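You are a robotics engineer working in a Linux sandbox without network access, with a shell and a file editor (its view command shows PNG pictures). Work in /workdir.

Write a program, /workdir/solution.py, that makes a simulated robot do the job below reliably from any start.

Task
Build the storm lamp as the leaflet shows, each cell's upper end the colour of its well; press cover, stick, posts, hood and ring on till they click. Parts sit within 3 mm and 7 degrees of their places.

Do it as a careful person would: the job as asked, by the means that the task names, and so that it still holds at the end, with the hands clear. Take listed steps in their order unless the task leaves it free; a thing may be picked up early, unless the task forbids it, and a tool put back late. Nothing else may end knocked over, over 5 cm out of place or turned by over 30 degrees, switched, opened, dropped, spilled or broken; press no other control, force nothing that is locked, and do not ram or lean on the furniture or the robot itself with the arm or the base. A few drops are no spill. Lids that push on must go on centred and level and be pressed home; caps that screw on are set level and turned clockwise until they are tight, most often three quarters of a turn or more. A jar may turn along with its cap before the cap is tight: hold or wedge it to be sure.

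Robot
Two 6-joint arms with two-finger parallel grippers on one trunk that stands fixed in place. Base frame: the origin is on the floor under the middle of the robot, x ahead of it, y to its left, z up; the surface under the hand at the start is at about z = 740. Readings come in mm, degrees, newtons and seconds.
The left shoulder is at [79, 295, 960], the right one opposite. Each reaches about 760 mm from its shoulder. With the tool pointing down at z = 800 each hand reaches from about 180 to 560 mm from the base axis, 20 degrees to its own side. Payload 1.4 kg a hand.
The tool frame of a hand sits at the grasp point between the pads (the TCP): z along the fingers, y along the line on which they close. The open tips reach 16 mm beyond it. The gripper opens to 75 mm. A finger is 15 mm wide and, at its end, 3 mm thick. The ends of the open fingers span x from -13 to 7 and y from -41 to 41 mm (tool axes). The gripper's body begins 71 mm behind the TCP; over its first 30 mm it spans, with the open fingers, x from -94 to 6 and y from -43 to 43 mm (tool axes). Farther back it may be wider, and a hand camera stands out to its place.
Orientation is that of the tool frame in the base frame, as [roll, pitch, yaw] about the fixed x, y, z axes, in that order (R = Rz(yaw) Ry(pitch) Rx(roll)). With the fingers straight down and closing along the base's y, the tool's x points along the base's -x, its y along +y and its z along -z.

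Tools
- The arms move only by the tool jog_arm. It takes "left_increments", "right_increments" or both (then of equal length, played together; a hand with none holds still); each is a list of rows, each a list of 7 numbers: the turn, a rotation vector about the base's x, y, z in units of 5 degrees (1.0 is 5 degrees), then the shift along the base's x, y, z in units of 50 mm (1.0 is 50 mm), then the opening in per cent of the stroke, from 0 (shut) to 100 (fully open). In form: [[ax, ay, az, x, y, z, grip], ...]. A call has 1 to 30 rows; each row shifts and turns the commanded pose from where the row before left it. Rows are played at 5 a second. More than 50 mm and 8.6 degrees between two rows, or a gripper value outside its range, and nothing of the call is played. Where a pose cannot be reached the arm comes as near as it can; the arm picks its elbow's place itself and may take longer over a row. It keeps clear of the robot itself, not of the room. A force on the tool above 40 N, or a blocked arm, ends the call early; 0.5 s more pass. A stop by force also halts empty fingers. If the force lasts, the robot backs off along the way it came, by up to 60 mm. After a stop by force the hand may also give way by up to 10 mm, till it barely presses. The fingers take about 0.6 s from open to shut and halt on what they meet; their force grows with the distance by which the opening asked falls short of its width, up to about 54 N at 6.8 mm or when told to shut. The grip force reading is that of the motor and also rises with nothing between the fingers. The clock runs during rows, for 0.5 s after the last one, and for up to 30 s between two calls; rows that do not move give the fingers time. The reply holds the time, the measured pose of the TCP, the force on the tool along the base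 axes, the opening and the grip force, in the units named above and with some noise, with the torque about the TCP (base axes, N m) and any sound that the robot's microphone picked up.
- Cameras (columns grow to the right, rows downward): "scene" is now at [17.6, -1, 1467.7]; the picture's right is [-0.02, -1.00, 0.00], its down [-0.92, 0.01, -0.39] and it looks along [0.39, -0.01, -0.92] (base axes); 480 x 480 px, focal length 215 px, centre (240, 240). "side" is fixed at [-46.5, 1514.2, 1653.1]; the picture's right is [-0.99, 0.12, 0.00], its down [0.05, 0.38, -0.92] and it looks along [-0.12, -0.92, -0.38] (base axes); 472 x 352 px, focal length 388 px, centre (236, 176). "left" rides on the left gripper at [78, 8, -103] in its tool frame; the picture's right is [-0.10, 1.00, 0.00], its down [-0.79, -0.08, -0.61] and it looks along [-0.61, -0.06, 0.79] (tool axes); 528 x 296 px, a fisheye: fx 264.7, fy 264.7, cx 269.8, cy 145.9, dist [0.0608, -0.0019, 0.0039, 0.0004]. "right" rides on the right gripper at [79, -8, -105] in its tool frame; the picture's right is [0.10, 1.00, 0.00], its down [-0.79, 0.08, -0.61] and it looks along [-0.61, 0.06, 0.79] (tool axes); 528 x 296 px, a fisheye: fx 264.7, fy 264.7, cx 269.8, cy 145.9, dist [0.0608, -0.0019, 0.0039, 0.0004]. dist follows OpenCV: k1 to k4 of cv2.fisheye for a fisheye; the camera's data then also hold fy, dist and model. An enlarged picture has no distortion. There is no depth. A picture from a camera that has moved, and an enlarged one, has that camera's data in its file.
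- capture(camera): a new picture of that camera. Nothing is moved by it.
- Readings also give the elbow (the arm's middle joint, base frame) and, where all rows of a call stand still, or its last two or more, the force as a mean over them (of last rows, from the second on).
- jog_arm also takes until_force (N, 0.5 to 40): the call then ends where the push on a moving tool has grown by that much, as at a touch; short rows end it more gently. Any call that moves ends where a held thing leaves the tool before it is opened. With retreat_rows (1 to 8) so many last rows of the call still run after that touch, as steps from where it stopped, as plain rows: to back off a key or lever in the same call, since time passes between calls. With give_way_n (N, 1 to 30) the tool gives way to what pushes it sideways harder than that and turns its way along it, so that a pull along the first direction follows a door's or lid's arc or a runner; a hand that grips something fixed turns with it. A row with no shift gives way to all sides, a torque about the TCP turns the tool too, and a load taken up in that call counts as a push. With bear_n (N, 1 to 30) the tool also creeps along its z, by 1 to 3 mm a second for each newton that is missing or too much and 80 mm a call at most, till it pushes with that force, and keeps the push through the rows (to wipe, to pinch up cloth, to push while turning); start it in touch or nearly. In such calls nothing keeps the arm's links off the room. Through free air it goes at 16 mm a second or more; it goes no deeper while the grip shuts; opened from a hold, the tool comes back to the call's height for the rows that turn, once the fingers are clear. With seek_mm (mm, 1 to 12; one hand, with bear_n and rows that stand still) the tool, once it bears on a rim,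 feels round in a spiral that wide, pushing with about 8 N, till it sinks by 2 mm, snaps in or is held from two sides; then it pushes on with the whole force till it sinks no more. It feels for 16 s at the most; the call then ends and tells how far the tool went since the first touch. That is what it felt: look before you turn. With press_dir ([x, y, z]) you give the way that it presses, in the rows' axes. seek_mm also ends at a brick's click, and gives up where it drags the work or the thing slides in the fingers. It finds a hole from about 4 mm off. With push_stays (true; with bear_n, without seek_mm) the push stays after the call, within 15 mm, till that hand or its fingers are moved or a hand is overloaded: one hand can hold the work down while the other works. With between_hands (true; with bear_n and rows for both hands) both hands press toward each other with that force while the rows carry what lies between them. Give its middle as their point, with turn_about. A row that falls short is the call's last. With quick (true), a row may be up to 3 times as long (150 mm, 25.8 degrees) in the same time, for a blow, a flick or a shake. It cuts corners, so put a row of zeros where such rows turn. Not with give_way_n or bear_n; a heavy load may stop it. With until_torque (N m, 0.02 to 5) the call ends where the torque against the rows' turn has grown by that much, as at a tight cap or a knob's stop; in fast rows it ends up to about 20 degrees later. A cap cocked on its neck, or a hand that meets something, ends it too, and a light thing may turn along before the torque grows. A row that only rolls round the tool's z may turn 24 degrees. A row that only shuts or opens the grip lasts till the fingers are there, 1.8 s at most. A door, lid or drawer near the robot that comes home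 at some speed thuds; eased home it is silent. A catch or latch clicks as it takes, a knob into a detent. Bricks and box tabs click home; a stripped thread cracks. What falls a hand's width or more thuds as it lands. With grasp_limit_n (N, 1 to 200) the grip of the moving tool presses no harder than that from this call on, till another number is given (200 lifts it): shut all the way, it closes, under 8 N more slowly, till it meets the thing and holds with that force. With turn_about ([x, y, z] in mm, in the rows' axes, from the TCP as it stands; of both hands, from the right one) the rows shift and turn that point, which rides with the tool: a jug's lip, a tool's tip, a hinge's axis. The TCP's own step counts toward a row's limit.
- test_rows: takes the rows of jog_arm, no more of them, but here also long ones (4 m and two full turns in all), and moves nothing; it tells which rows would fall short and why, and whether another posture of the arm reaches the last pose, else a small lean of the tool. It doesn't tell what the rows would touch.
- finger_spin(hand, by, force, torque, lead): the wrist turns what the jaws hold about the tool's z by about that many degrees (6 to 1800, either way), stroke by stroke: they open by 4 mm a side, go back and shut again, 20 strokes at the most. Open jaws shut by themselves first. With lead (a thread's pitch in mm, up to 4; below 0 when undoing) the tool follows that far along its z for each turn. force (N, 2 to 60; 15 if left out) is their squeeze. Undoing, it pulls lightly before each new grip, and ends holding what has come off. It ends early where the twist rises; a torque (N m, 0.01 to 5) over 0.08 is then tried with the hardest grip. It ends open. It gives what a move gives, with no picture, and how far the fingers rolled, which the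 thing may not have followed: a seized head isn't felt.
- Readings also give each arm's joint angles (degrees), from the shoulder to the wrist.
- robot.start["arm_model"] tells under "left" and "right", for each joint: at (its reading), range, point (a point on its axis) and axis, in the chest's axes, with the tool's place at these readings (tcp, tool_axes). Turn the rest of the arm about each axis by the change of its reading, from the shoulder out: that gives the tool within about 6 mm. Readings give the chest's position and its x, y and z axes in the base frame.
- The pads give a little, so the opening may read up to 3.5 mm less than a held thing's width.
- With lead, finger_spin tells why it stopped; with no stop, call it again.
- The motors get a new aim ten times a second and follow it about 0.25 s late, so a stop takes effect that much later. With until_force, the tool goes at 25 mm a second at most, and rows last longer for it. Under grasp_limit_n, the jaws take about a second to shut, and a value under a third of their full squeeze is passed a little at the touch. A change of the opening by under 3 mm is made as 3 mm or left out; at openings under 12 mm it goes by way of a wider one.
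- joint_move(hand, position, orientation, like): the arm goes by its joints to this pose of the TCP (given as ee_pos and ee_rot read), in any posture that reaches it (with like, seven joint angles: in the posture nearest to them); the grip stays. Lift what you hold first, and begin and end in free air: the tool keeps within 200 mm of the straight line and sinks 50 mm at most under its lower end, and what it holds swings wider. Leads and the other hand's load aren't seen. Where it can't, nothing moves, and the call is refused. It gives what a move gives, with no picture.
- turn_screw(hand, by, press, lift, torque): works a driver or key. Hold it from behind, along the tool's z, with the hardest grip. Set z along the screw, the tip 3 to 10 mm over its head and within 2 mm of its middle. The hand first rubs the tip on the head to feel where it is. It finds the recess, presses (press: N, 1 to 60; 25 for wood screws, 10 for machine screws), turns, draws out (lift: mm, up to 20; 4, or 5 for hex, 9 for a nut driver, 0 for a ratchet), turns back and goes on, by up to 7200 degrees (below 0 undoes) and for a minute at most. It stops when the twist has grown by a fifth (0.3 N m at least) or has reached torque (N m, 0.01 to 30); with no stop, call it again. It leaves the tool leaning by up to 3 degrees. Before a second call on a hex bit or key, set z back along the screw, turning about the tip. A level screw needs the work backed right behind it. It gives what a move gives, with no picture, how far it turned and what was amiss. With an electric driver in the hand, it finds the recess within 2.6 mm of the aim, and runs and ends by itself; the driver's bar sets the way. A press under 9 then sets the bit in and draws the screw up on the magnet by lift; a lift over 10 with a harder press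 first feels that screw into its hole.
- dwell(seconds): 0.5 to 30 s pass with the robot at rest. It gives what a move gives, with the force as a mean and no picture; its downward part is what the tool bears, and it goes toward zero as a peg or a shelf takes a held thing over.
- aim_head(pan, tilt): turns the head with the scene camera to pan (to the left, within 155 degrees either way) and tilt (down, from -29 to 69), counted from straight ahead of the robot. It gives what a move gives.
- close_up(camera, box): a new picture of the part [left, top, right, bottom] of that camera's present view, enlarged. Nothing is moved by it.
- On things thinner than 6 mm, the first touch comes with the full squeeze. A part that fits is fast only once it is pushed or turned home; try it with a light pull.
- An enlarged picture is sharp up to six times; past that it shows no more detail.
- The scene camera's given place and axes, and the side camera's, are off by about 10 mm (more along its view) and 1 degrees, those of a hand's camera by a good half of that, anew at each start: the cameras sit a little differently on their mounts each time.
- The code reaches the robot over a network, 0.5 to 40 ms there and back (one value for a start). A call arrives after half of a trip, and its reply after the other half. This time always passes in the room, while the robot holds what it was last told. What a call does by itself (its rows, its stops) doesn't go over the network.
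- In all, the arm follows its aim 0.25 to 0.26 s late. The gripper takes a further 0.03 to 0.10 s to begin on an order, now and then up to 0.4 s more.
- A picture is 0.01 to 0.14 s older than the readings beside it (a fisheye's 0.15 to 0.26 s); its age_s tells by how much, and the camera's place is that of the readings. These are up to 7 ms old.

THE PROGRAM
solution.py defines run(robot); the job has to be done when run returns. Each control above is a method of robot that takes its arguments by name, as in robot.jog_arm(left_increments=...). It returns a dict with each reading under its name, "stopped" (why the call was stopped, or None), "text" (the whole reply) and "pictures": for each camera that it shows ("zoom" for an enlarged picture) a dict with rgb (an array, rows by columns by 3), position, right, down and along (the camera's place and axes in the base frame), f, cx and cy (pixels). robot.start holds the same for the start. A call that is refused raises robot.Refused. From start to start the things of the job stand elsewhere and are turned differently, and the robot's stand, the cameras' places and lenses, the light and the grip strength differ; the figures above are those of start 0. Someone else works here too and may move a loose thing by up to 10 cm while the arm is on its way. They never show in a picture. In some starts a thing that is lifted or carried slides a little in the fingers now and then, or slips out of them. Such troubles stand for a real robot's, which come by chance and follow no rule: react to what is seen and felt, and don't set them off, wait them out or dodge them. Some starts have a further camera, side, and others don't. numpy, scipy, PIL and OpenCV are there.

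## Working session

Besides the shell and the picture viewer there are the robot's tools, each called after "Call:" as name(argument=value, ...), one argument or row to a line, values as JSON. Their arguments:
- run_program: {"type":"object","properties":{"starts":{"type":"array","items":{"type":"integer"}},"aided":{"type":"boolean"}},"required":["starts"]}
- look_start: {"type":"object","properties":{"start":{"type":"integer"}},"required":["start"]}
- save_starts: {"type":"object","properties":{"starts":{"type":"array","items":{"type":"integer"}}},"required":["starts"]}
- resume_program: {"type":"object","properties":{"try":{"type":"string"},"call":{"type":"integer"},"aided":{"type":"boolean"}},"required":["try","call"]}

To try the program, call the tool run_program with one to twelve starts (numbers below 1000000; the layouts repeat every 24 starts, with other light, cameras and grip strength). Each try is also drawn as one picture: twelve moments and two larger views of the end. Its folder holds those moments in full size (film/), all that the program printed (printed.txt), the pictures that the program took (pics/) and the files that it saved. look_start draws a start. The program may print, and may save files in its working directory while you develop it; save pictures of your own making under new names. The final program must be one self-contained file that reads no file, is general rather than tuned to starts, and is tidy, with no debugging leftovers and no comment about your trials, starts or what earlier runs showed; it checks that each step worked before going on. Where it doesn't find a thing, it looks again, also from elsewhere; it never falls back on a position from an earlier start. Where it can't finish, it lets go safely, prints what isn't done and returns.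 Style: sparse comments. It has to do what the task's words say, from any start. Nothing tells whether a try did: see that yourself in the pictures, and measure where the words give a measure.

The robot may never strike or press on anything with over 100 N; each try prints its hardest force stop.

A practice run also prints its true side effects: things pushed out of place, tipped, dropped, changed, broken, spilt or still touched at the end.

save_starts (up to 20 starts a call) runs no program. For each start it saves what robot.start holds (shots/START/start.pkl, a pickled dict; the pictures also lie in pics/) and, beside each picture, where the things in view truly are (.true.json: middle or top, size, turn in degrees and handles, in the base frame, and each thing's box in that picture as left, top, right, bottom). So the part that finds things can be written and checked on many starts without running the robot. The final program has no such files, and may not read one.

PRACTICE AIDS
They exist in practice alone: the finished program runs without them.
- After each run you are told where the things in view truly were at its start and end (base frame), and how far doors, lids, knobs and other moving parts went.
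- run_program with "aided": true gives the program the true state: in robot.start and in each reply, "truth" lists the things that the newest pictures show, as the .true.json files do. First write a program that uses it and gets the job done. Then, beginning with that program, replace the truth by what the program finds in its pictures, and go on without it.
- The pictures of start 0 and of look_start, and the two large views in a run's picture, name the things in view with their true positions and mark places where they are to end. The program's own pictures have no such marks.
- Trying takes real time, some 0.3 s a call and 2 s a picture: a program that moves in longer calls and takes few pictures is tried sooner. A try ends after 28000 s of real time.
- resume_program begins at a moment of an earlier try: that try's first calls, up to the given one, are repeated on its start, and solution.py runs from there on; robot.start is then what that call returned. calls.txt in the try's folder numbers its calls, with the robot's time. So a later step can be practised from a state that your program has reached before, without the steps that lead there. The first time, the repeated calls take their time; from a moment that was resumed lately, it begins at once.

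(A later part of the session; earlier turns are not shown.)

```bash
cd /workdir && cat src/i_find.py
```

```text
# ---------------------------------------------------------------- finding the parts

SPOTS = np.array([(x, y) for y in (-120, 40, 200, -280, 360, -440) for x in (390, 230, 550)], float)
SHIFTS = (0, 0), (-50, 70), (60, -70)


def patch(spot, half=80, height=TABLE + 20):
    return np.array([[spot[0] + x, spot[1] + y, height] for x in (-half, 0, half) for y in (-half, 0, half)])


def overlap(kind, T, other):
    balls = part_balls(kind, T)
    return (distances(np.vstack([balls[:, :3], apply(T, SHAPES[kind].middle)]), bulk(other))).min() < 0


class Finder(Eyes):
    """The search for the parts on the table."""

    def looker(self, point, swap):
        """Choose an empty hand to look at a point, and take the other one out of its way."""
        central = abs(point[1]) < 200
        arm = self.arms[int(point[1] < 0) ^ bool(swap and central)]
        arm = arm if arm.load is None else self.other(arm)
        if central and abs(self.other(arm).place()[1, 3]) < 250:
            self.park(self.other(arm))
        return arm

    def explore(self, spots, swap=False):
        """Visit spots of the table in turn; yields an enlarged picture of each."""
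        spots = list(map(tuple, spots))
        while spots:
            first = spots[0]
            arm = self.looker(first, swap)
            self.view(arm, patch(first), 300)
            for spot in list(spots):
                eye = arm.camera.place()[:3, 3]
                if spot == first or (norm(eye[:2] - spot) < eye[2] - TABLE
                                     and self.visible(arm, arm.place()[None], patch(spot))[0] > 0.85):
                    spots.remove(spot)
                    yield spot, self.picture(arm, [*spot, TABLE + 20], 150)

    def over_board(self, point):
        return any(distances(np.array([*point[:2], TABLE + 5]), bulk(board)) < 0 for board in self.get("board"))

    def sockets(self, kind):
        """Where the board can hold a part upright."""
        return [apply(board.place(), [x, y, z]) for board in self.get("board") for x, y, r, z in HOLES
                if 0 < r - SHAPES[kind].radius < 1.5]

    def floor(self, kind, point, lying=False):
        """The height at which a part rests at a point; None where it cannot stand."""
        if kind == "board" or not self.over_board(point):
            return TABLE
        return TABLE + 18 if lying else next((p[2] for p in self.sockets(kind) if norm(p[:2] - point[:2]) < 12), None)

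    def sightings(self, pic, spot, kind, rest, others, span=1):
        """The likeliest places near a spot for a part that rests in this way: (merit, sight, pose on the table)."""
        shape, camera, lying = SHAPES[kind], pic.arm.camera, lies(kind, rest)
        middle, eye = apply(rest, shape.middle), camera.place()[:3, 3]
        turns = {"board": range(0, 360, 10) if self.attempt > 1 else (-10, 0, 10), "base": (0, 22, 45, 67)}
        yaws = range(0, 360, 24) if lying else turns.get(kind, (0,))

        def stood(point, yaw):
            return at(*point[:2], self.floor(kind, point, lying) or TABLE, yaw) @ rest

        def slide(point, yaws, reach):
            guesses = [inv(camera.place()) @ stood(point, yaw) for yaw in yaws]
            if Edges(pic, shape, guesses[0], others, 12).share < 0.45:
                return 0, point, 0
            score, T = search(pic, shape, guesses, reach, others)[0]
            T = camera.place() @ T
            ray = apply(T, shape.middle) - eye
            height = apply(stood(point, 0), shape.middle)[2]
            return score, eye + ray * (height - eye[2]) / ray[2] - middle, yaw_of(T @ inv(rest))

        steps = np.arange(-span, span + 1) * 70
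        rough, found = [slide(np.add(spot, d), yaws, 42) for d in itertools.product(steps, steps)], []
        rough = sorted([r for r in rough if self.floor(kind, r[1], lying)], key=lambda r: -r[0])[:3]
        held = [slide(p, (0,), 9) for p in self.sockets(kind) if not lying and norm(p[:2] - spot) < 42 + 110 * span]
        flipped = [(score, point, yaw + 180) for score, point, yaw in rough if lying]
        for score, point, yaw in held + rough + flipped:
            axis = stood(point, yaw)[:3, 2]
            if score < 0.04 or any(norm(point[:2] - T[:2, 3]) < 15 and T[:3, 2] @ axis > 0.8 for _, _, T in found):
                continue
            if lying or kind == "board":
                fine = yaw + np.arange(-12, 13, 3)
            else:
                fine = range(0, 360, 6) if kind in KEYED else (0,)
            T = stood(*slide(point, fine, 10)[1:])
            D = inv(camera.place()) @ T
            A, B = adjoint(inv(D)), adjoint(pose(T[:3, :3].T, shape.middle))
            doubt = A @ camera.doubt() @ A.T + B @ variance([4, 4, 2, 1, 1, 5]) @ B.T
            sight = refine(pic, shape, D, np.linalg.inv(doubt), others)
            share = Edges(pic, shape, sight.T, others).share
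            found.append((sight.score * min(1, share / 0.75), sight, T))
        return sorted(found, key=lambda find: -find[0])

    def strays(self, pic, spot, kind, heights):
        """The likeliest poses near a spot for a part that has fallen onto or against something: (merit, pose)."""
        shape, camera = SHAPES[kind], pic.arm.camera
        C, hands, others = camera.place(), self.scenery(camera, *self.parts), self.scenery(camera)
        rests = [pose(turn([0, 0, yaw]) @ turn([tilt, 0, 0])) @ pose(p=-shape.middle)
                 for tilt, count in ((0, 1), (22, 6), (45, 10), (68, 14), (90, 15))
                 for yaw in np.arange(count) * 360 / count]
        rough, found = [], []
        for x, y, z in itertools.product((-70, 0, 70), (-70, 0, 70), heights):
            guesses = [inv(C) @ at(spot[0] + x, spot[1] + y, z + shape.size / 2) @ rest for rest in rests]
            if Edges(pic, shape, guesses[0], hands, 12).share > 0.45:
                rough += search(pic, shape, guesses, 42, hands, 2)
        twins = [(part.shape, inv(part.place(camera))) for part in self.get(*(CELLS if kind in CELLS else [kind]))]
        for _, T in sorted(rough, key=lambda find: -find[0]):
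            line = apply(T, shape.middle)
            if len(found) < 10 and all(twin.cast(S[:3, 3], unit(S[:3, :3] @ line)[None])[1] < 0 for twin, S in twins):
                A = adjoint(pose(T[:3, :3].T @ swing(UP, line), shape.middle))
                sight = Sight(T)
                for share in (1, 0.4):
                    doubt = A @ variance(share * np.array([3, 3, 14, 8, 8, 8])) @ A.T
                    sight = self.match(pic, shape, sight.T, doubt, others) or Sight(T)
                found.append((sight.score * min(1, Edges(pic, shape, sight.T, others).share / 0.6), C @ sight.T))
        return sorted(found, key=lambda find: -find[0])

    def admit(self, pic, kind, merit, sight, T):
        """Take a sighting into the map, unless something better explains that place."""
        rivals = [part for part in self.parts if "board" not in (kind, part.kind) and overlap(kind, T, part)
                  or kind == part.kind and norm(gap(part.T, T)[:3]) < (1000 if kind == "board" else 42)]
        part = next((part for part in rivals if part.kind == kind and abs(gap(part.T, T)[3:]).max() < 10
                     and norm(gap(part.T, T)[:3]) < 42), None)
        if any(rival.merit > merit for rival in rivals if rival is not part):
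            return
        self.parts = [one for one in self.parts if one not in rivals]
        part = part or Body(self.world, kind, None, T, [0] * 6)
        if part not in rivals or part.merit < min(merit, 0.4):
            self.stand(part, T, 20)
        part.merit = max(part.merit, merit)
        self.parts.append(part)
        if merit > 0.4:
            self.take_in(pic, part, sight, merit == part.merit)

    def taken(self, kind, T, part, hollow=()):
        return kind != "board" and any(overlap(kind, T, one) for one in self.parts
                                       if one is not part and one.kind not in ("board", *hollow))

    def stand(self, part, T, spread):
        part.put(None, T, [0] * 6)
        loose = 3 if self.over_board(T[:3, 3]) and part.kind != "board" or lies(part.kind, T) else 0.2
        part.loosen([spread, spread, loose / 2, loose, loose, 6], part.level())

    def scan(self, pic, spot, kinds):
        for group in [kind for kind in kinds if kind == "board"], [kind for kind in kinds if kind != "board"]:
            finds = []
            for kind in group:
                unsure = [part for part in self.parts if kind == "board" or part.kind != "board"]
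                rest, span = LYING[kind] if kind == "ring" else at(), 2 if kind == "board" else 1
                others = self.scenery(pic.arm.camera, *unsure)
                finds += [(kind, *find) for find in self.sightings(pic, spot, kind, rest, others, span)]
            for find in sorted(finds, key=lambda find: -find[1]):
                if find[1] > 0.24:
                    self.admit(pic, *find)
        self.parts = [part for part in self.parts if self.floor(part.kind, part.T[:3, 3], lies(part.kind, part.T))]

    def missing(self):
        return [kind for kind, count in COUNTS.items() if len(self.get(kind)) < count]

    def survey(self):
        """Look for the missing parts, each time from elsewhere and every third time afresh; whether all are found."""
        afresh = self.attempt % 3 == 0
        if afresh:
            self.parts = []
        for arm in self.arms:
            arm.grip(40)
            self.look(arm, apply(arm.place(), -10 * UP), 65, arm)
        for spot, pic in self.explore(SPOTS + SHIFTS[self.attempt % 3], self.attempt % 2):
            self.scan(pic, spot, COUNTS if afresh else self.missing())
            if not afresh and not self.missing():
                break
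        self.say("survey", [(part.kind, round(part.merit, 2)) for part in self.parts])
        for kind, count in COUNTS.items():
            for part in sorted(self.get(kind), key=lambda part: -part.merit):
                if not part.sure and sum(one.sure for one in self.get(kind)) < count:
                    part.sure = part.merit > 0.45 and kind not in ("base", "cover", "ring") or self.inspect(part)
                if not part.sure:
                    self.parts.remove(part)
        return not self.missing()

    def chart(self):
        """Add what stands in the board, and bound the work area."""
        board, = self.get("board")
        self.root, = self.get("base")
        self.area = np.vstack([part_balls(part.kind, part.T)[:, :2] for part in self.parts if part is not board]
                              + [apply(board.T, box((-125, 125), (-65, 65), (0,)))[:, :2]])
        for kind, (x, y, _, z) in zip(("post", "post", "stick"), (HOLES[4], HOLES[5], HOLES[7])):
            self.parts.append(Body(self.world, kind, board, at(x, y, z), [0.5, 0.5, 0.5, 1, 1, 1]))
            self.parts[-1].attach(None)
        self.leaflet = board.T[1, 3] - 155
        self.furnish()

    def close_looks(self, points, size, steep=2):
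        """Yields enlarged pictures of some points of the room, each from another side."""
        middle = np.mean(points, axis=0)
        for attempt in range(4):
            arm = self.looker(middle, attempt % 2)
            if self.view(arm, points, 200 + size, self.random.normal(size=3) if attempt >= steep else None):
                yield self.picture(arm, middle, size + 40)

    def inspect(self, part):
        """Make sure of a loose part from close by, and of which way round it is."""
        shape, T = part.shape, part.place()
        middle, lying = apply(T, shape.middle), lies(part.kind, T)
        rest = LYING[part.kind] if lying else at()
        for pic in self.close_looks(patch(middle, shape.size), shape.size):
            others = self.scenery(pic.arm.camera, part)
            finds = [(*find, kind) for kind in (CELLS if part.kind in CELLS and not lying else [part.kind])
                     for find in self.sightings(pic, middle[:2], kind, rest, others, 0)]
            merit, sight, T, kind = max(finds, key=lambda find: find[0], default=(0, None, None, None))
            self.say("inspect", part.kind, [round(find[0], 2) for find in finds], kind)
            if merit > 0.27 and kind == part.kind and not self.taken(kind, T, part):
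                part.merit = merit
                self.stand(part, T, 10)
                self.take_in(pic, part, sight)
                if part.kind not in MARKS or self.read_marks(pic, part):
                    return True
        return False

    def pin_down(self, part, T):
        """Make sure, from several sides, of a part that rests askew or on something."""
        shape, good, turned = part.shape, 0, part.kind not in ("cover", "hood")
        part.put(None, T, [8] * 6, pose(p=shape.middle))
        middle = apply(T, shape.middle)
        for count, pic in enumerate(self.close_looks(patch(middle, shape.size, middle[2]), shape.size, 1)):
            camera = pic.arm.camera
            if (self.sense(pic, part, 0.22) or 0) > 0.25:
                good += 1
                if not turned:
                    T, others = part.place(camera), self.scenery(camera, part)
                    yaw = max(range(0, 180, 5), key=lambda yaw: search(pic, shape, [T @ at(yaw=yaw)], 1, others)[0][0])
                    part.attach(None, at(yaw=yaw))
                    part.loosen([0, 0, 0, 0, 0, 4])
                    self.sense(pic, part)
                    turned = part.kind not in MARKS or self.read_marks(pic, part)
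            self.say("pin", part.kind, good, part.place()[:3, 3], tilt_of(part.place()))
            if good > 1 and turned or good < count:
                break
        return good > 1 and turned and self.can_rest(part) and not self.taken(part.kind, part.place(), part, BROAD)

    def can_rest(self, part):
        """Whether a part lies over the table, and is borne on all sides of its middle."""
        balls = part_balls(part.kind, part.place())
        room = distances(balls[:, :3], self.obstacles(part)) - balls[:, 3]
        sides = np.array([turn([0, 0, a])[0, :2] for a in range(0, 360, 30)])
        borne = (balls[room < 9, :2] - part.middle()[:2]) @ sides.T
        return (balls[:, 2] - balls[:, 3]).min() > TABLE - 7 and borne.max(0, initial=-99).min() > -10

    def read_marks(self, pic, part):
        """Turn the base or the cover to where its key or arrow shows, and read the wells' colours."""
        camera, (mark, period) = pic.arm.camera, MARKS[part.kind]
        others, scores = self.scenery(camera, part), {}
        for yaw in range(0, 360, period):
            T = part.place(camera) @ at(yaw=yaw)
            sight = refine(pic, mark, T, [0.3] * 5 + [1], others + [(part.shape, T)], 2)
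            scores[yaw] = sight.score
        second, best = sorted(scores, key=scores.get)[-2:]
        self.say("marks", part.kind, {k: round(v, 2) for k, v in scores.items()})
        if scores[best] < max(0.25, scores[second] + 0.15):
            return False
        part.attach(None, at(yaw=best))
        if part.kind == "base":
            around = np.radians(np.arange(0, 360, 10))
            rim = np.c_[14.5 * np.cos(around), 14.5 * np.sin(around), 33.7 + 0 * around]
            pixels = [pic.pixel(apply(part.place(camera) @ at(x, y), rim)).clip(0, pic.limit).astype(int)
                      for x, y in WELLS]
            red = np.array([pic.kinds[u[:, 1], u[:, 0], STUFF["R"]].mean() for u in pixels])
            self.say("wells", red * 10)
            if np.diff(np.sort(red))[1] < 0.12:
                return False
            self.wells = ["R" if value > np.median(red) else "K" for value in red]
            part.shape = base_shape(self.wells)
        return True

    def recognise(self, pic, spot, part, heights, wary):
        """Whether a missing part is near a spot: standing, lying, or fallen onto something at one of these heights.

        While wary, a fit counts less beyond the parts' area, where the leaflets' lines mimic many things.
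        """
        kind, others = part.kind, self.scenery(pic.arm.camera)
        rests = [rest for rest in (at(), LYING.get(kind))[kind == "ring":] if rest is not None]

        def best(finds):
            finds = [(merit * (0.7 if wary and apply(T, part.shape.middle)[0] > self.area[:, 0].max() else 1), T)
                     for merit, T in finds]
            return max(finds, key=lambda find: find[0], default=(0, None))

        def resting(spot, span):
            finds = [find for rest in rests for find in self.sightings(pic, spot, kind, rest, others, span)]
            return best((merit, T) for merit, _, T in finds if not self.taken(kind, T, part))

        merit, T = resting(spot, 1)
        worth, S = best(self.strays(pic, spot, kind, heights) if merit < 0.4 and kind not in ("board", "base") else ())
        if S is not None:
            merit, T = max((merit, T), resting(apply(S, part.shape.middle)[:2], 0), key=lambda find: find[0])
        self.say("find", kind, np.array(spot), merit, *([] if T is None else [T[:3, 3], tilt_of(T)]), worth, *([] if S is None else [S[:3, 3], tilt_of(S)]))
        if worth > max(0.27, 1.25 * merit) and self.pin_down(part, S):
            return True
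        if merit > 0.26:
            self.stand(part, T, 10)
            featureless = kind == "globe" and lies(kind, T)
            if self.inspect(part) and (not featureless or self.pin_down(part, part.place())):
                return True
        return 0.27 < worth <= 1.25 * merit and self.pin_down(part, S)

    def find(self, part):
        """Look for a part that has moved or fallen, from where it last was outwards."""
        last = part.middle()[:2]
        low, high = self.area.min(0) - 110, self.area.max(0) + 110
        self.parts.remove(part)
        try:
            for attempt, shift in enumerate(SHIFTS[:2]):
                spots = [spot for spot in SPOTS + shift if (spot > low).all() and (spot < high).all()]
                spots.sort(key=lambda spot: norm(spot - last))
                for spot, pic in self.explore([last] + spots, attempt):
                    tops = [apply(one.place(), BULK[one.kind][0][-1] * UP) for one in self.get(*BROAD)]
                    highest = max([top[2] for top in tops if norm(top[:2] - spot) < 150], default=TABLE)
                    if self.recognise(pic, spot, part, np.arange(TABLE + 5, highest + 25, 40), not attempt):
                        return self.furnish(part_balls(part.kind, part.place())[:, :2] if part.kind != "board" else ())
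            raise Trouble("the %s is lost" % part.kind)
        finally:
            self.parts.append(part)
```

```bash
cd /workdir && cat src/j_job.py
```

```text
# ---------------------------------------------------------------- handling

PAD = np.array([0.5, 0, 10])
TIPS = np.array([[7, 0, TIP], [-4.7, 0, TIP]])
LEANS = (10, 0, 20, -10, 30, -20, 40, -30, 50)
ROLLS = (0, -8, 8, -16, 16, -24, 24)
YAWS = np.arange(0, 360, 15)
GAP, SIDE_GAP = 22, 14


def lifted(T, height):
    return at(z=height) @ T


def top_of(kind):
    return max(piece[-1] for piece in BULK[kind])


def grasp(kind, yaw, lean):
    """The tool's pose in the frame of a part that it holds."""
    R = hand_axes(yaw, lean)
    return pose(R, (GRIPS[kind][1] + ((PAD - TIPS) @ R[2]).max()) * UP - R @ PAD)


def grasps(kind, yaws=YAWS):
    """Ways to hold an upright part, in groups: how unusual the lean is, and the poses."""
    if kind == "ring":
        return [(((lean - 8) / 20) ** 2 + (tilt / 20) ** 2,
                 [lifted(pose(turn([0, tilt, 0])), HOOP) @ lifted(grasp(kind, yaw, lean), -HOOP) for yaw in (90, 270)])
                for lean in LEANS for tilt in (0, -15, 15, -30, 30)]
    return [(((lean - 8) / 20) ** 2, [grasp(kind, yaw, lean) for yaw in yaws]) for lean in LEANS]


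def side_grasps(kind, T):
    """Ways to take a part that lies at T, best by its lower half: how unusual each is, and the pose."""
    (_, height, width, along), middle = SIDES[kind], SHAPES[kind].middle[2]
    floor, heading = apply(T, middle * UP)[2] - height, np.degrees(np.arctan2(T[1, 2], T[0, 2]))
    places = [(0, along, 0, width)] + [(8, z, 0, width) for z in (middle, 2 * middle - 12, 14) if kind != "ring"]
    places += [(8, middle, 90, 2 * middle)] * (kind in CELLS)
    for (odd, along, across, width), yaw, lean, roll in itertools.product(places, (0, 180), LEANS, ROLLS):
        corners = np.vstack([TIPS + [0, s * (width / 2 + SIDE_GAP / 2 + 3), 0] for s in (-1, 1)])
        R = turn([0, 0, heading + across]) @ turn([roll, 0, 0]) @ hand_axes(yaw, lean)
        tool = pose(R, apply(T, along * UP) - R @ (PAD - 4 * UP))
        lift = max(0, floor + 1.5 - apply(tool, corners)[:, 2].min())
        short = max(0, lift / -R[2, 2] - 4)
        if short < 2.6 and not (across and roll):
            odd += 4 * (kind == "ring" and yaw == 0)
            yield odd + ((lean - 8) / 25) ** 2 + (roll / 12) ** 2 + short ** 2, inv(T) @ tool @ at(z=lift / R[2, 2])


def endwise(G):
    return abs(G[2, 1]) > 0.8


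def span_of(kind, T, G):
    return top_of(kind) if endwise(G) else SIDES[kind][2] if lies(kind, T) else GRIPS[kind][0]


def rise_of(kind, T):
    """How far over its grasp the open hand is clear of a part."""
    return SIDES[kind][2] / 2 + 32 if lies(kind, T) else top_of(kind) - GRIPS[kind][1] + 25


def way_to(kind, T):
    """From where a hand comes to a part."""
    return UP if lies(kind, T) else T[:3, 2]


def opening_for(kind, T, G):
    return min(STROKE, span_of(kind, T, G) + (SIDE_GAP if lies(kind, T) else GAP))


def hand_at(G, opening):
    balls = hand_balls(opening)
    return apply(G, balls[:, :3]), balls[:, 3]


def in_fingers(part):
    return inv(part.T) @ pose(p=PAD)


class Hands(Finder):
    """Taking loose parts and setting them down."""

    def costs(self, arm, poses, way, opening, obstacles, pressed=False):
        """How awkward each pose is, with the straight way out from it; infinite where it cannot be had."""
        poses = np.array(poses)
        line = np.stack([poses] * 3, 1)
        line[..., :3, 3] += np.linspace(0, 1, 3)[:, None] * way[..., None, :]
        q = arm.posture(line)
        slack = arm.chain.slack(q).min(1)
        cost, ok = np.full(len(poses), np.inf), slack > 4
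        if ok.any():
            q, poses = q[ok], poses[ok]
            room = self.clearance(arm, q, obstacles, hand_balls(opening)).min(1)
            cost[ok] = (np.maximum(0, 16 - slack[ok]) / 6) ** 2 + (np.maximum(0, 7 - room) / 3) ** 2
            cost[ok] += (q[:, 0, 5] / 80) ** 2
            cost[ok] += np.where(room < min(-0.5, 2 - self.attempt), np.inf, 0)
            cost[ok] += 8 * hidden_by_robot((poses @ arm.mount)[:, :3, 3], poses[:, :3, 3] - 20 * UP)
            if pressed:
                cost[ok] += [min(6, (norm(np.degrees(arm.chain.rates(one[0])[2, 3:])) / 50) ** 2) for one in q]
        return cost + self.random.exponential(0.01 + 0.7 * self.attempt, len(cost))

    def carrying(self, arm, part, G, targets, high, pressed):
        """How awkward it is to bring a part in the grasp G down onto each target."""
        opening = GRIPS[part.kind][0] + 6
        return self.costs(arm, np.array(targets) @ G, high * UP, opening, self.obstacles(part), pressed)

    def takes(self, part, T):
        """The ways to take a part that rests at T, best first: cost, arm, grasp."""
        kind, lying, ways = part.kind, lies(part.kind, T), []
        options = side_grasps(kind, T) if lying else [(unusual, G) for unusual, group in grasps(kind) for G in group]
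        way, obstacles = rise_of(kind, T) * way_to(kind, T), self.obstacles(part)
        for opening, group in itertools.groupby(options, lambda option: opening_for(kind, T, option[1])):
            unusual, group = zip(*group)
            tools = lifted(T, 5 * lying) @ np.array(group)
            for arm in self.arms:
                sights = np.linspace(apply(T, part.shape.middle), (tools @ arm.mount)[:, :3, 3], 10)[2:]
                screened = distances(sights, obstacles).min(0) < 0
                costs = unusual + self.costs(arm, tools, way, opening, obstacles) + 4 * screened
                ways += [(cost, arm, G) for cost, G in zip(costs, group) if cost < np.inf]
        return sorted(ways, key=lambda way: way[0])

    def plan(self, part, T, *job):
        """The best way to take a part from T towards one of the job's targets: cost, arm, grasp, which target."""
        kind, best, takes = part.kind, (np.inf, None, None, None), self.takes(part, T)
        if lies(kind, T):
            passed = {arm: self.deliveries(self.other(arm), part, *job) for arm in self.arms}
        tried = set()
        for first, arm, G in takes:
            if first > best[0]:
                break
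            if lies(kind, T):
                second, _, which = self.beside(kind, G, passed[arm], 1)[0]
            elif kind in KEYED or (arm, round(G[2, 2], 3), round(G[2, 0], 3)) not in tried:
                tried.add((arm, round(G[2, 2], 3), round(G[2, 0], 3)))
                costs = self.carrying(arm, part, G, *job)
                second, which = costs.min(), costs.argmin()
            else:
                continue
            best = min(best, (first + second, arm, G, which), key=lambda way: way[0])
        return best

    def deliveries(self, arm, part, *job):
        """The grasps in which an arm can bring a part that it is handed to a target: cost, grasp, which target."""
        ways = []
        for unusual, group in grasps(part.kind, (90, 270)):
            for G in group:
                cost = self.carrying(arm, part, G, *job)
                ways.append((unusual + cost.min(), G, cost.argmin()))
        return sorted([way for way in ways if way[0] < np.inf], key=lambda way: way[0])

    def beside(self, kind, held, deliveries, count):
        """The best few of the deliveries that leave room for a hand that holds the part from the side."""
        giver = hand_at(held, span_of(kind, LYING[kind], held) + 8)
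        width, best = GRIPS[kind][0], [(np.inf, None, None)] * count
        for cost, G, which in deliveries:
            if cost < best[-1][0]:
                room = min(apart(hand_at(G, opening), giver, 0) for opening in (width, width + GAP))
                cost += (max(0, 12 - room) / 3) ** 2 if room > 3 else np.inf
                best = sorted(best + [(cost, G, which)], key=lambda way: way[0])[:count]
        return best

    def meetings(self, giver, G):
        """Poses of a held part at which the other hand can take it in the grasp G, best first: cost, pose."""
        part, taker, side = giver.load, self.other(giver), np.sign(giver.parent.T[1, 3])
        q = self.random.uniform([-80, -50, -30, -115, -60, -100], [10, 40, 55, -20, 60, 100], (40000, 6))
        q[:, 0] *= side
        T = giver.parent.T @ giver.chain.pose(q) @ part.T
        T = T[((T[:, :3, 3] > [230, -150, 850]) & (T[:, :3, 3] < [480, 150, 1100])).all(1)]
        T = T[taker.chain.slack(taker.posture(T @ G)) > 15][:400]
        tools, obstacles = (T @ inv(part.T), T @ G), self.obstacles()
        cost = (self.costs(giver, tools[0], -60 * tools[0][:, :3, 2], giver.span + 10, obstacles)
                + self.costs(taker, tools[1], 70 * T[:, :3, 2], STROKE, obstacles))
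        q = giver.posture(tools[0]), taker.posture(tools[1])
        for arm, postures in zip((giver, taker), q):
            cost += (np.maximum(0, 35 - self.clearance(arm, postures, obstacles)) / 10) ** 2
            cost += ((postures[:, 3:5] - [-60, 0]) ** 2).sum(1) / 3000 + (T[:, 2, 3] - TABLE) / 250
        return [(cost[i], T[i]) for i in np.argsort(cost)[:40] if cost[i] < np.inf
                and apart(arm_balls(giver, q[0][i]), arm_balls(taker, q[1][i]), 30) > 0]

    def sites(self, arm, part, T, G):
        """Free places for a part, upright unless it lies at T, easiest first in the grasp G: cost, pose."""
        radius, rest, obstacles = part.shape.radius, at(z=TABLE), self.obstacles(part)[1:]
        if lies(part.kind, T):
            radius, rest = part.shape.size, rest @ LYING[part.kind] @ at(yaw=np.degrees(np.arctan2(T[2, 0], T[2, 1])))
        points = self.random.uniform(self.area.min(0), self.area.max(0), (8000, 2))
        sides = ConvexHull(self.area).equations
        room = distances(np.c_[points, np.full(len(points), TABLE + 15)], obstacles)
        room = np.minimum(room, 30 - (points @ sides[:, :2].T + sides[:, 2]).max(1)) - radius
        points, tight = points[room > 0], (np.maximum(0, 30 - room[room > 0]) / 7) ** 2
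        poses = np.array([at(*point, 0, self.random.uniform(0, 360)) @ rest for point in points]).reshape(-1, 4, 4)
        tight[arm.chain.slack(arm.posture(poses @ G)) < 8] = np.inf
        easy = np.argsort(tight)[:200]
        costs = tight[easy] + self.costs(arm, poses[easy] @ G, 40 * UP, opening_for(part.kind, T, G), obstacles)
        return [(costs[i], poses[easy[i]]) for i in np.argsort(costs)[:15] if costs[i] < np.inf]

    def take_hold(self, arm, part, G):
        kind, T = part.kind, part.place()
        part.sideways, rise, way = lies(kind, T), rise_of(kind, T), way_to(kind, T)
        width, arm.opening = span_of(kind, T, G), opening_for(kind, T, G)

        def aim(height):
            return pose(p=height * way) @ part.place() @ G

        self.travel(arm, arm.posture(aim(rise)), arm.posture(aim(0)))
        self.check_neighbours(arm, part)
        for height in (rise, rise - 20, 0):
            if height < rise:
                arm.move(aim(height), learn=height > 0)
            part.loosen([1, 1, 0, 0, 0, 1], part.level())
            if not self.sees(arm, part, 18):
                raise Astray(part)
            arm.trim(aim(height), PAD, [1.5, 1.5, 4 if height else 1.2, 1.5, 1.5, 3], 3)
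        part.origin = part.place()
        if not self.close_on(arm, part, width):
            raise Astray(part)

    def pick(self, arm, part, G):
        self.take_hold(arm, part, G)
        arm.move(lifted(arm.place(), 36), 4)
        self.check_hold(arm)

    def close_on(self, arm, part, width):
        """Shut the fingers; where they hold the part, it has been drawn to their middle."""
        arm.grip(0, GRIPS[part.kind][2])
        self.say("width", arm.width)
        if not width - 3.6 < arm.width < width + 3:
            return False
        T = part.place(arm)
        pad = part.shape.middle if endwise(inv(T)) else apply(inv(T), PAD)[2] * UP
        R = T[:3, :3]
        if not endwise(inv(T)) and width != GRIPS["ring"][0]:
            R = swing(T[:3, 2], T[:3, 2] * [1, 0, 1]) @ R
        T = pose(R, apply(T, pad) * [1, 0, 1] - R @ pad)
        part.put(arm, T, [1, 0.5, 1, 1, 2, 2], inv(T) @ pose(p=PAD))
        arm.load, arm.span = part, width
        return True

    def hand_over(self, giver, *job):
        """Pass a part held from the side to the other hand, which takes its top; returns the target that suits."""
        part, taker, width = giver.load, self.other(giver), GRIPS[giver.load.kind][0]
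        rise, deliveries = rise_of(part.kind, at()), self.deliveries(taker, part, *job)
        ways = [(first + second, T, G, which) for first, G, which in self.beside(part.kind, inv(part.T), deliveries, 10)
                if G is not None for second, T in self.meetings(giver, G)[:2]]
        for cost, T, G, which in sorted(ways, key=lambda way: way[0])[:5]:
            self.say("plan", "pass", cost, taker.side, np.degrees(np.arccos(-G[2, 2])), T[:3, 3])
            self.travel(giver, giver.posture(T @ inv(part.T)))
            self.check_hold(giver)
            taker.opening = opening_for(part.kind, at(), G)
            path = self.plan_travel(taker, taker.posture(part.place() @ lifted(G, rise)))
            if path is not None:
                break
        else:
            raise Trouble("the hands cannot meet")
        taker.drive(path)
        try:
            for height in (rise, rise - 25, 0):
                if height < rise:
                    taker.move(part.place() @ lifted(G, height), 4)
                seen = [self.look(eye, part.middle(), part.shape.size + 25, part, self.other(eye), least=0.2)[0]
                        for eye in (giver, taker)]
                if max(score or 0 for score in seen) < 0.22:
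                    self.check_hold(giver, [taker])
                taker.trim(part.place() @ lifted(G, height), PAD, [1.5, 1.5, 1.5, 2, 2, 2], 3)
            if not self.close_on(taker, part, width):
                raise Trouble("the %s was not handed over" % part.kind)
        except Trouble:
            taker.grip(width + GAP)
            taker.move(part.place() @ lifted(G, rise), 4)
            raise
        giver.load, part.sideways = None, False
        giver.grip(giver.span + 8)
        giver.move(giver.place() @ at(z=-55), 4)
        return which

    def sees(self, arm, part, margin):
        score, = self.look(arm, part.middle(), part.shape.size + margin, part)
        return score is not None and score > 0.15

    def check_neighbours(self, arm, part):
        """Someone may have moved a thing into the hand's way."""
        pic = self.picture(arm)
        for one in self.parts:
            if one is not part and one.parent is None and one.kind not in ("board", "post", "stick"):
                edges = Edges(pic, one.shape, one.place(arm.camera), self.scenery(arm.camera, one))
                if norm(one.T[:3, 3] - part.place()[:3, 3]) < 230 and edges.share > 0.6:
                    if (self.sense(pic, one, 0.3) or 0) < 0.18 and not self.sees(arm, one, 30):
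                        raise Astray(one)

    def check_hold(self, arm, helpers=()):
        """See how the part sits in the fingers, where it may have slid."""
        part = arm.load
        for spread in (1, 4):
            part.loosen(spread * np.array([1, 0.2, 1.5, 0.5, 3, 2]), in_fingers(part))
            for eye in (arm, *helpers):
                score, = self.look(eye, part.middle(), part.shape.size + 10 * spread, part, least=0.22)
                if score is not None and score > 0.22:
                    return
        raise Trouble("the %s sits badly in the fingers" % part.kind)

    def release(self, arm, parent):
        part, arm.load = arm.load, None
        part.attach(parent)
        part.loosen([0.7, 0.7, 1, 1, 1, 1])
        arm.grip(arm.span + 10)
        self.back_off(arm, rise_of(part.kind, part.place()) - 5)

    def back_off(self, arm, height):
        for share in (1, 0.6, 0.3):
            try:
                return arm.move(lifted(arm.place(), share * height), 4)
            except Astray:
                raise
            except Trouble:
                continue

    def set_down(self, arm, T):
        part = arm.load

        def aim(height):
            return lifted(T, height) @ inv(part.T)

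        self.travel(arm, arm.posture(aim(36)), arm.posture(aim(0)))
        self.check_hold(arm)
        if self.over_board(T[:3, 3]):
            self.look(arm, T[:3, 3], 110, *self.get("board"))
            T = pose(T[:3, :3], min(self.sockets(part.kind), key=lambda p: norm(p - T[:3, 3]), default=T[:3, 3]))
        arm.move(aim(18), 4)
        arm.trim(aim(18), part.T[:3, 3], [0.8, 0.8, 3, 1, 1, 3], 3)
        arm.move(aim(-2), 3, learn=False)
        self.release(arm, None)
        self.stand(part, T, 3)
        if not self.sees(arm, part, 25):
            raise Astray(part)

    def relay(self, part, judge):
        """Set a part down elsewhere if it is much easier to go on from there."""
        direct, takes = judge(part.place()), self.takes(part, part.place())
        if not takes or direct < takes[0][0] + 9:
            return
        take, arm, G = takes[0]
        ways = [(first / 2 + judge(T), T) for first, T in self.sites(arm, part, part.place(), G)]
        cost, T = min(ways, key=lambda way: way[0], default=(np.inf, None))
        self.say("relay", part.kind, direct, cost, T is not None and T[:3, 3])
        if take + cost < direct - 5:
            part.seat = None
            self.pick(arm, part, G)
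            self.set_down(arm, T)

    def put_back(self, arm):
        """Set the held part down on a free place, or into its socket if it would topple."""
        part = arm.load
        self.park(self.other(arm))
        places = [T for _, T in self.sites(arm, part, part.origin if part.sideways else at(), inv(part.T))[:4]]
        for T in [part.origin] * (part.kind in TOPPLES and not lies(part.kind, part.origin)) + places:
            if self.plan_travel(arm, arm.posture(lifted(T, 36) @ inv(part.T))) is not None:
                return self.set_down(arm, T)
        raise Trouble("no place for the %s" % part.kind)

    def lower(self, arm):
        """Let go of the held part on whatever is below it."""
        for _ in range(15):
            room = self.clearance(arm, arm.q, self.obstacles())
            if room < 3:
                break
            arm.move(lifted(arm.place(), -room), 4)
        self.release(arm, None)
```

```bash
cd /workdir && cat src/k_lamp.py; cat lg.py
```

```text
# ---------------------------------------------------------------- the lamp

class Builder(Hands):
    """Putting the parts in and pressing them home."""

    def __init__(self, robot):
        super().__init__(robot)
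        self.todo, self.astray, self.helpers = [], [], []

    def host(self, part):
        return self.get(SEATS[part.kind][0])[0]

    def lamp(self):
        """The lamp's root, then what is built onto it and is not shut in."""
        built = [self.root]
        for part in built:
            built += [one for one in self.parts if one.parent is part and one.kind != "base"]
        return built

    def seat(self, part):
        return self.host(part).place() @ part.seat

    def off(self, part):
        return gap(self.seat(part), part.place())

    def watch(self, arm, part):
        """See the lamp and a part together, from the working hand and from the other one; whether each shows."""
        host, hosts, others, own = self.host(part), [], [0], [0]
        self.root.loosen([0.3, 0.3, 0.05, 0.05, 0.05, 0.3])
        if part is arm.load:
            part.loosen([0.3, 0.15, 0.3, 0.2, 0.5, 0.3], in_fingers(part))
        for eye in [arm] + self.helpers:
            ends = np.array([part.middle(), apply(host.place(), top_of(host.kind) * 0.7 * UP)])
            pic = self.picture(eye, ends.mean(0), 55 + norm(ends[0] - ends[1]) / 2)
            score = self.sense(pic, host)
            hosts += [score] * (score is not None)
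            if score is None or score > 0.15:
                others += [self.sense(pic, one) or 0 for one in self.lamp() if one not in (host, part)]
            own.append(self.sense(pic, part) or 0)
        self.say("  off", self.off(part), arm.force)
        return max(hosts or others) > 0.2, max(own) > 0.18

    def aim(self, arm, height, x=0, y=0):
        """The tool's pose that holds its part this high over the seat."""
        return self.seat(arm.load) @ at(x, y, height) @ inv(arm.load.T)

    def line_up(self, arm, height, rough=1, aside=(0, 0)):
        part = arm.load
        slack = rough * np.array([0.6, 0.6, 1.6, 0.9, 0.9, 0.8 if part.kind in ("cover", "hood") else 2])
        for _ in range(4):
            lamp_seen, part_seen = self.watch(arm, part)
            if not lamp_seen:
                raise Astray(self.root)
            if not part_seen:
                self.check_hold(arm, self.helpers)
            if arm.trim(self.aim(arm, height, *aside), part.T[:3, 3], slack) == 0 or rough > 1:
                break

    def touched(self, arm, part):
        """Look again after a contact that may have shifted the lamp or the part; its height over the seat."""
        self.root.loosen([0.7, 0.7, 0, 0, 0, 0.7])
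        part.loosen([0.5, 0.1, 1, 0.3, 1, 0.3], in_fingers(part) if part is arm.load else at())
        self.watch(arm, part)
        return self.off(part)[2]

    def sink(self, arm, height, slack, aside=(0, 0)):
        """Lower the part to a height, and work it to and fro where it sticks."""
        part = arm.load
        arm.move(self.aim(arm, height - 1, *aside), 2, learn=False)
        if self.touched(arm, part) < height + slack:
            return True
        self.say("stuck at", height)
        turns = np.radians(np.arange(0, 721, 60))
        path = [self.aim(arm, height - 1, r * np.cos(a), r * np.sin(a)) for a, r in zip(turns, 1.5 * np.sin(turns / 4))]
        arm.drive(arm.posture(np.array(path)), push=(-3 * UP, part.T[:3, 3]))
        arm.relax()
        return self.touched(arm, part) < height + slack

    def press(self, arm, most):
        """Press the held part down, harder and harder, till it snaps or sinks more than the arm's flex explains."""
        part, snaps = arm.load, arm.snaps
        for force in range(6, most + 1, 6):
            height = self.off(part)[2]
            if arm.snaps > snaps or height < -3 - 0.4 * force:
                break
            text = arm.drive([arm.posture(self.aim(arm, height - 1))] * 3, push=(-force * UP, part.T[:3, 3]))
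            self.say("press", force, self.off(part), arm.force, text)
        arm.relax()
        self.touched(arm, part)

    def check_turn(self, arm):
        """The lamp is round and may be turned unnoticed: follow its marks where they clearly show elsewhere."""
        root, shown = self.root, dict.fromkeys(range(-60, 61, 3), 0)
        for eye in [arm] + self.helpers:
            pic, others = self.picture(eye, root.middle(), 75), self.scenery(eye.camera, root)
            for yaw in shown:
                T = root.place(eye.camera) @ at(yaw=yaw)
                edges = Edges(pic, root.shape.marks, T, others + [(root.shape, T)], 8)
                shown[yaw] += (edges.slide(1).max() - 0.2) * len(edges.u) * 8 * edges.mm
        yaw = max(shown, key=shown.get)
        self.say("turn", yaw, shown[yaw], shown[0])
        if abs(yaw) > 6 and shown[yaw] > max(8, shown[0] + 22):
            root.attach(None, at(yaw=yaw))
            root.loosen([1, 1, 0, 0, 0, 3])
            raise Trouble("the lamp has been turned")

    def call_helper(self, arm, part, later):
        """Have the other hand's camera look at the seat from the side."""
        host, mouth = self.host(part), SEATS[part.kind][2]
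        marks = [apply(self.seat(part), [0, 0, mouth + z]) for z in (0, 20, 40)]
        marks += [apply(host.place(), [x, y, top_of(host.kind) * 0.7]) for x, y in WELLS * np.array(1.7)]
        if part.kind == "hood":
            marks += [apply(self.seat(part), [x, 0, -10]) for x in (-POST_X, POST_X)]
        across = self.seat(part)[:3, 3] - arm.camera.place()[:3, 3]
        self.helpers = [self.other(arm)] * self.view(self.other(arm), marks, 200, across, [arm.posture(later)])

    def put_in(self, arm):
        part, kind = arm.load, arm.load.kind
        mouth, rest, high = SEATS[kind][2:]
        self.travel(arm, arm.posture(self.aim(arm, high)), arm.posture(self.aim(arm, 0)))
        self.call_helper(arm, part, self.aim(arm, 0))
        self.check_hold(arm, self.helpers)
        self.root.loosen([1, 1, 0, 0, 0, 1])
        self.line_up(arm, high, 2)
        self.check_turn(arm)
        if high - mouth > 60:
            arm.move(self.aim(arm, mouth + 32), 4)
            self.line_up(arm, mouth + 32, 1.5)
        snaps, aside = arm.snaps, np.zeros(2)
        for attempt in range(6):
            arm.move(self.aim(arm, mouth + 4, *aside), 4)
            self.line_up(arm, mouth + 4, aside=aside)
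            if self.sink(arm, max(rest, mouth - 7), 1.8, aside) and (mouth - 7 < rest or self.sink(arm, rest, 6)):
                break
            aside = np.clip(0.7 * (aside - self.off(part)[:2]), -3, 3) + self.random.normal(0, 0.2 * attempt, 2)
        else:
            raise Trouble("the %s does not go in" % kind)
        if kind in CLICKS and (arm.snaps == snaps or self.off(part)[2] > 1.5):
            self.press(arm, 36)
        part.clicked = arm.snaps > snaps
        self.release(arm, self.host(part))

    def push_home(self, part):
        """Take hold of a part that is not quite home, and press it again."""
        _, arm, G, _ = self.plan(part, part.place(), [part.place()], 5, True)
        if arm is None:
            raise Trouble("the %s cannot be reached" % part.kind)
        self.take_hold(arm, part, G)
        self.call_helper(arm, part, arm.place())
        self.touched(arm, part)
        snaps = arm.snaps
        self.press(arm, 42 if part.kind in CLICKS else 18)
        part.clicked, part.pushes = arm.snaps > snaps, part.pushes + 1
        self.release(arm, self.host(part))
        return arm

    def is_home(self, arm, part):
        """Whether a part that has been let go has clicked or sits in its seat; raises where it is not even near."""
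        self.root.loosen([1, 1, 0, 0, 0, 1])
        if part.clicked:
            part.put(self.host(part), part.seat, [0.3, 0.3, 0.3, 0.3, 0.3, 1])
            self.watch(arm, part)
            self.say("left at", self.off(part), part.clicked)
            return True
        part.loosen([0.3, 0.3, 3, 1, 1, 1])
        if not all(self.watch(arm, part)):
            part.loosen([2, 2, 6, 4, 4, 4])
            points = [apply(self.seat(part), [0, 0, z]) for z in (SEATS[part.kind][2], top_of(part.kind))]
            if not any(min(self.sense(pic, one) or 0 for one in (self.host(part), part)) > 0.18
                       for pic in self.close_looks(points, 60)):
                raise Astray(part)
        middle = pose(p=part.shape.middle)
        off = gap(self.seat(part) @ middle, part.place() @ middle)
        self.say("left at", off, part.clicked)
        askew = norm(off[:2]) > 4.5 or norm(off[3:5]) > 7 or part.kind in KEYED and abs(off[5]) > 5
        if askew or off[2] > 2.2 and part.kind in ("reflector", "globe"):
            part.attach(None)
            return False
        return off[2] < 2.2 and (part.kind not in CLICKS or part.pushes > 1)

    def bring(self, part, seats):
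        """Take a part up, unless it is in hand, and put it into one of its seats."""
        if part.kind not in KEYED:
            seats = [seat @ at(yaw=yaw) for seat in seats for yaw in YAWS]
        job = [self.host(part).place() @ seat for seat in seats], SEATS[part.kind][4], part.kind in CLICKS
        part.clicked, part.pushes = False, 0
        if part.parent is None:
            if part.kind not in TOPPLES or lies(part.kind, part.place()):
                self.relay(part, lambda T: self.plan(part, T, *job)[0])
            cost, arm, G, which = self.plan(part, part.place(), *job)
            self.say("plan", part.kind, cost, arm and arm.side, arm and np.degrees(np.arccos(-(part.place() @ G)[2, 2])))
            if arm is None and self.attempt % 3 == 1:
                raise Astray(part)
            if arm is None:
                raise Trouble("the %s cannot be brought to its place" % part.kind)
            part.seat = seats[which]
            self.pick(arm, part, G)
        elif not part.sideways:
            costs = self.carrying(part.parent, part, inv(part.T), *job)
            part.seat = seats[costs.argmin()] if costs.min() < np.inf else part.seat
        if part.sideways:
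            part.seat = seats[self.hand_over(part.parent, *job)]
        arm = part.parent
        self.put_in(arm)
        return arm

    def agreement(self, pic, yaw):
        """How well the lamp suits a picture if it is turned by yaw."""
        root, others = self.root.place(pic.arm.camera) @ at(yaw=yaw), self.scenery(pic.arm.camera, *self.parts)
        built = [(part.shape, root @ part.place(self.root)) for part in self.lamp()]
        return sum(search(pic, shape, [T], 3, others + [one for one in built if one[1] is not T])[0][0]
                   for shape, T in built) - abs(yaw) / 2500

    def find_lamp(self):
        """Look for the lamp by its topmost broad part, and move all of it there."""
        lamp, before = self.lamp(), self.root.place()
        top = max((part for part in lamp if part.kind in BROAD), key=lambda part: part.middle()[2])
        if len(lamp) == 1 and top.kind == "base":
            return self.find(top)
        T = top.place()
        for spot, pic in self.explore(T[:2, 3] + [(0, 0), (60, 60), (-60, -60), (60, -60), (-60, 60)]):
            others = self.scenery(pic.arm.camera, *lamp, *self.get("base"))
            for merit, _, S in self.sightings(pic, spot, top.kind, at(z=T[2, 3] - TABLE), others):
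                if merit > 0.22:
                    self.stand(self.root, at(*(S - T)[:2, 3]) @ before, 6)
                    yaw = max(range(-42, 43, 3), key=lambda yaw: self.agreement(pic, yaw))
                    self.stand(self.root, self.root.place() @ at(yaw=yaw), 6)
                    if (self.sense(pic, top, 0.22) or 0) > 0.22:
                        return
            self.stand(self.root, before, 6)
        raise Trouble("the lamp is lost")

    def find_board(self):
        """Look for the board, and move what stands in it along."""
        board, = self.get("board")
        inside = [(part, part.place(board)) for part in self.parts
                  if part is not board and part.parent is None and self.over_board(part.T[:3, 3])]
        self.find(board)
        for part, T in inside:
            self.stand(part, board.place() @ T, 3)

    def recover(self):
        """Draw the hands back, find what has gone astray, and now and then set a part down to take it anew."""
        for arm in self.arms:
            if arm.load is None and arm.opening == 0:
                arm.grip(arm.width + 20)
            if arm.place()[2, 3] < TABLE + 260:
                self.back_off(arm, 45)
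        while self.astray:
            part = self.astray[0]
            if part is self.root:
                self.find_lamp()
            else:
                if part.place()[2, 3] < TABLE + 18 and self.over_board(part.place()[:3, 3]):
                    self.find_board()
                self.find(part)
            self.astray = [one for one in self.astray if one is not part]
        for arm in self.arms:
            if arm.load is not None:
                patience = 4 if arm.load.kind in TOPPLES and not arm.load.sideways else 2
                if arm.load.seat is None or self.attempt % patience == 0:
                    self.put_back(arm)

    def persist(self, work, failure):
        """Try a piece of work until it tells that it is done, setting things right in between."""
        trouble = None
        for self.attempt in range(8):
            try:
                if trouble:
                    self.recover()
                    trouble = None
                if work():
                    return
            except Exception as new:
                self.say("TROUBLE", str(new))
                trouble = new
                self.astray += [new.part] if isinstance(new, Astray) else []
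        raise Trouble("%s: %s" % (failure, trouble) if trouble else failure)

    def fit(self, part, seats):
        """Bring a part to one of its seats, or press it further, and tell whether it is home."""
        arm = self.push_home(part) if part.parent is self.host(part) else self.bring(part, seats)
        return self.is_home(arm, part)

    def make_way(self, part, height):
        """Move a late part, whose seat is this high over the base, out from behind the lamp that is to be."""
        seats = [self.root.place() @ at(z=height, yaw=yaw) for yaw in (0, 180)]

        def judge(T):
            self.furniture += [prism(self.root.place(), 0, 0, 0, 0, 54, 0, height - 14)]
            cost = self.plan(part, T, seats, SEATS[part.kind][4], True)[0]
            self.furniture.pop()
            return cost

        self.relay(part, judge)
        return True

    def steps(self):
        """The leaflet's order: each part with the seats that it may take."""
        cells = {kind: self.get(kind) for kind in CELLS}
        wells = sorted(zip(WELLS, self.wells), key=lambda well: well[1] == "R")
        steps = [(cells[CELLS[colour == "K"]].pop(), [(x, y, 0)]) for (x, y), colour in wells]
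        steps += [(self.get(kind)[0], [(0, 0, 0)]) for kind in ("cover", "stick", "reflector", "globe")]
        steps += [(post, [(x, 0, 0)]) for post, x in zip(self.get("post"), (POST_X, -POST_X))]
        steps += [(self.get(kind)[0], [(0, 0, 0), (0, 0, 180)]) for kind in ("hood", "ring")]
        return [(part, [at(x, y, SEATS[part.kind][1], yaw) for x, y, yaw in seats]) for part, seats in steps]

    def prepare(self):
        self.persist(self.survey, "the parts are not all found")
        self.chart()
        self.todo, height = self.steps(), SEATS["cover"][1]
        for part in self.get("hood") + self.get("ring"):
            height += SEATS[part.kind][1]
            self.persist(lambda: self.make_way(part, height), "the %s stands in the way" % part.kind)

    def build(self):
        while self.todo:
            part, seats = self.todo[0]
            self.mark("s%d" % (12 - len(self.todo)))
            self.persist(lambda: self.fit(part, seats), "the %s is not home" % part.kind)
            if part.kind == "cover":
                part.attach(None)
                self.root.attach(part)
                self.root = part
            self.todo.pop(0)
        self.mark("s12")

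    def withdraw(self):
        """Set down whatever is held, and take both hands away."""
        for arm in self.arms:
            for let_go in (self.put_back, self.put_back, self.lower, self.lower):
                with contextlib.suppress(Trouble, self.robot.Refused):
                    if arm.place()[2, 3] < TABLE + 260:
                        self.back_off(arm, 30)
                    if arm.load is not None:
                        let_go(arm)
                    self.park(arm)
                    break


def run(robot):
    job = Builder(robot)
    try:
        job.prepare()
        job.build()
        print("The lamp is built.")
    except Trouble as trouble:
        print("Not done: %s. Not fitted: %s." % (trouble, ", ".join(part.kind for part, _ in job.todo) or "all parts"))
    job.withdraw()
import sys,re
d,a,b=sys.argv[1],int(sys.argv[2]),int(sys.argv[3]); fits=len(sys.argv)>4
for l in open('/workdir/runs/%s/log.txt'%d):
    m=re.match(r'(\s*)(\d+) ',l)
    if m and a<=int(m.group(2))<=b and (fits and re.search(sys.argv[4],l) or not m.group(1)): print(re.sub(r'\s+',' ',l).strip().replace('np.float64','')[:150])
```

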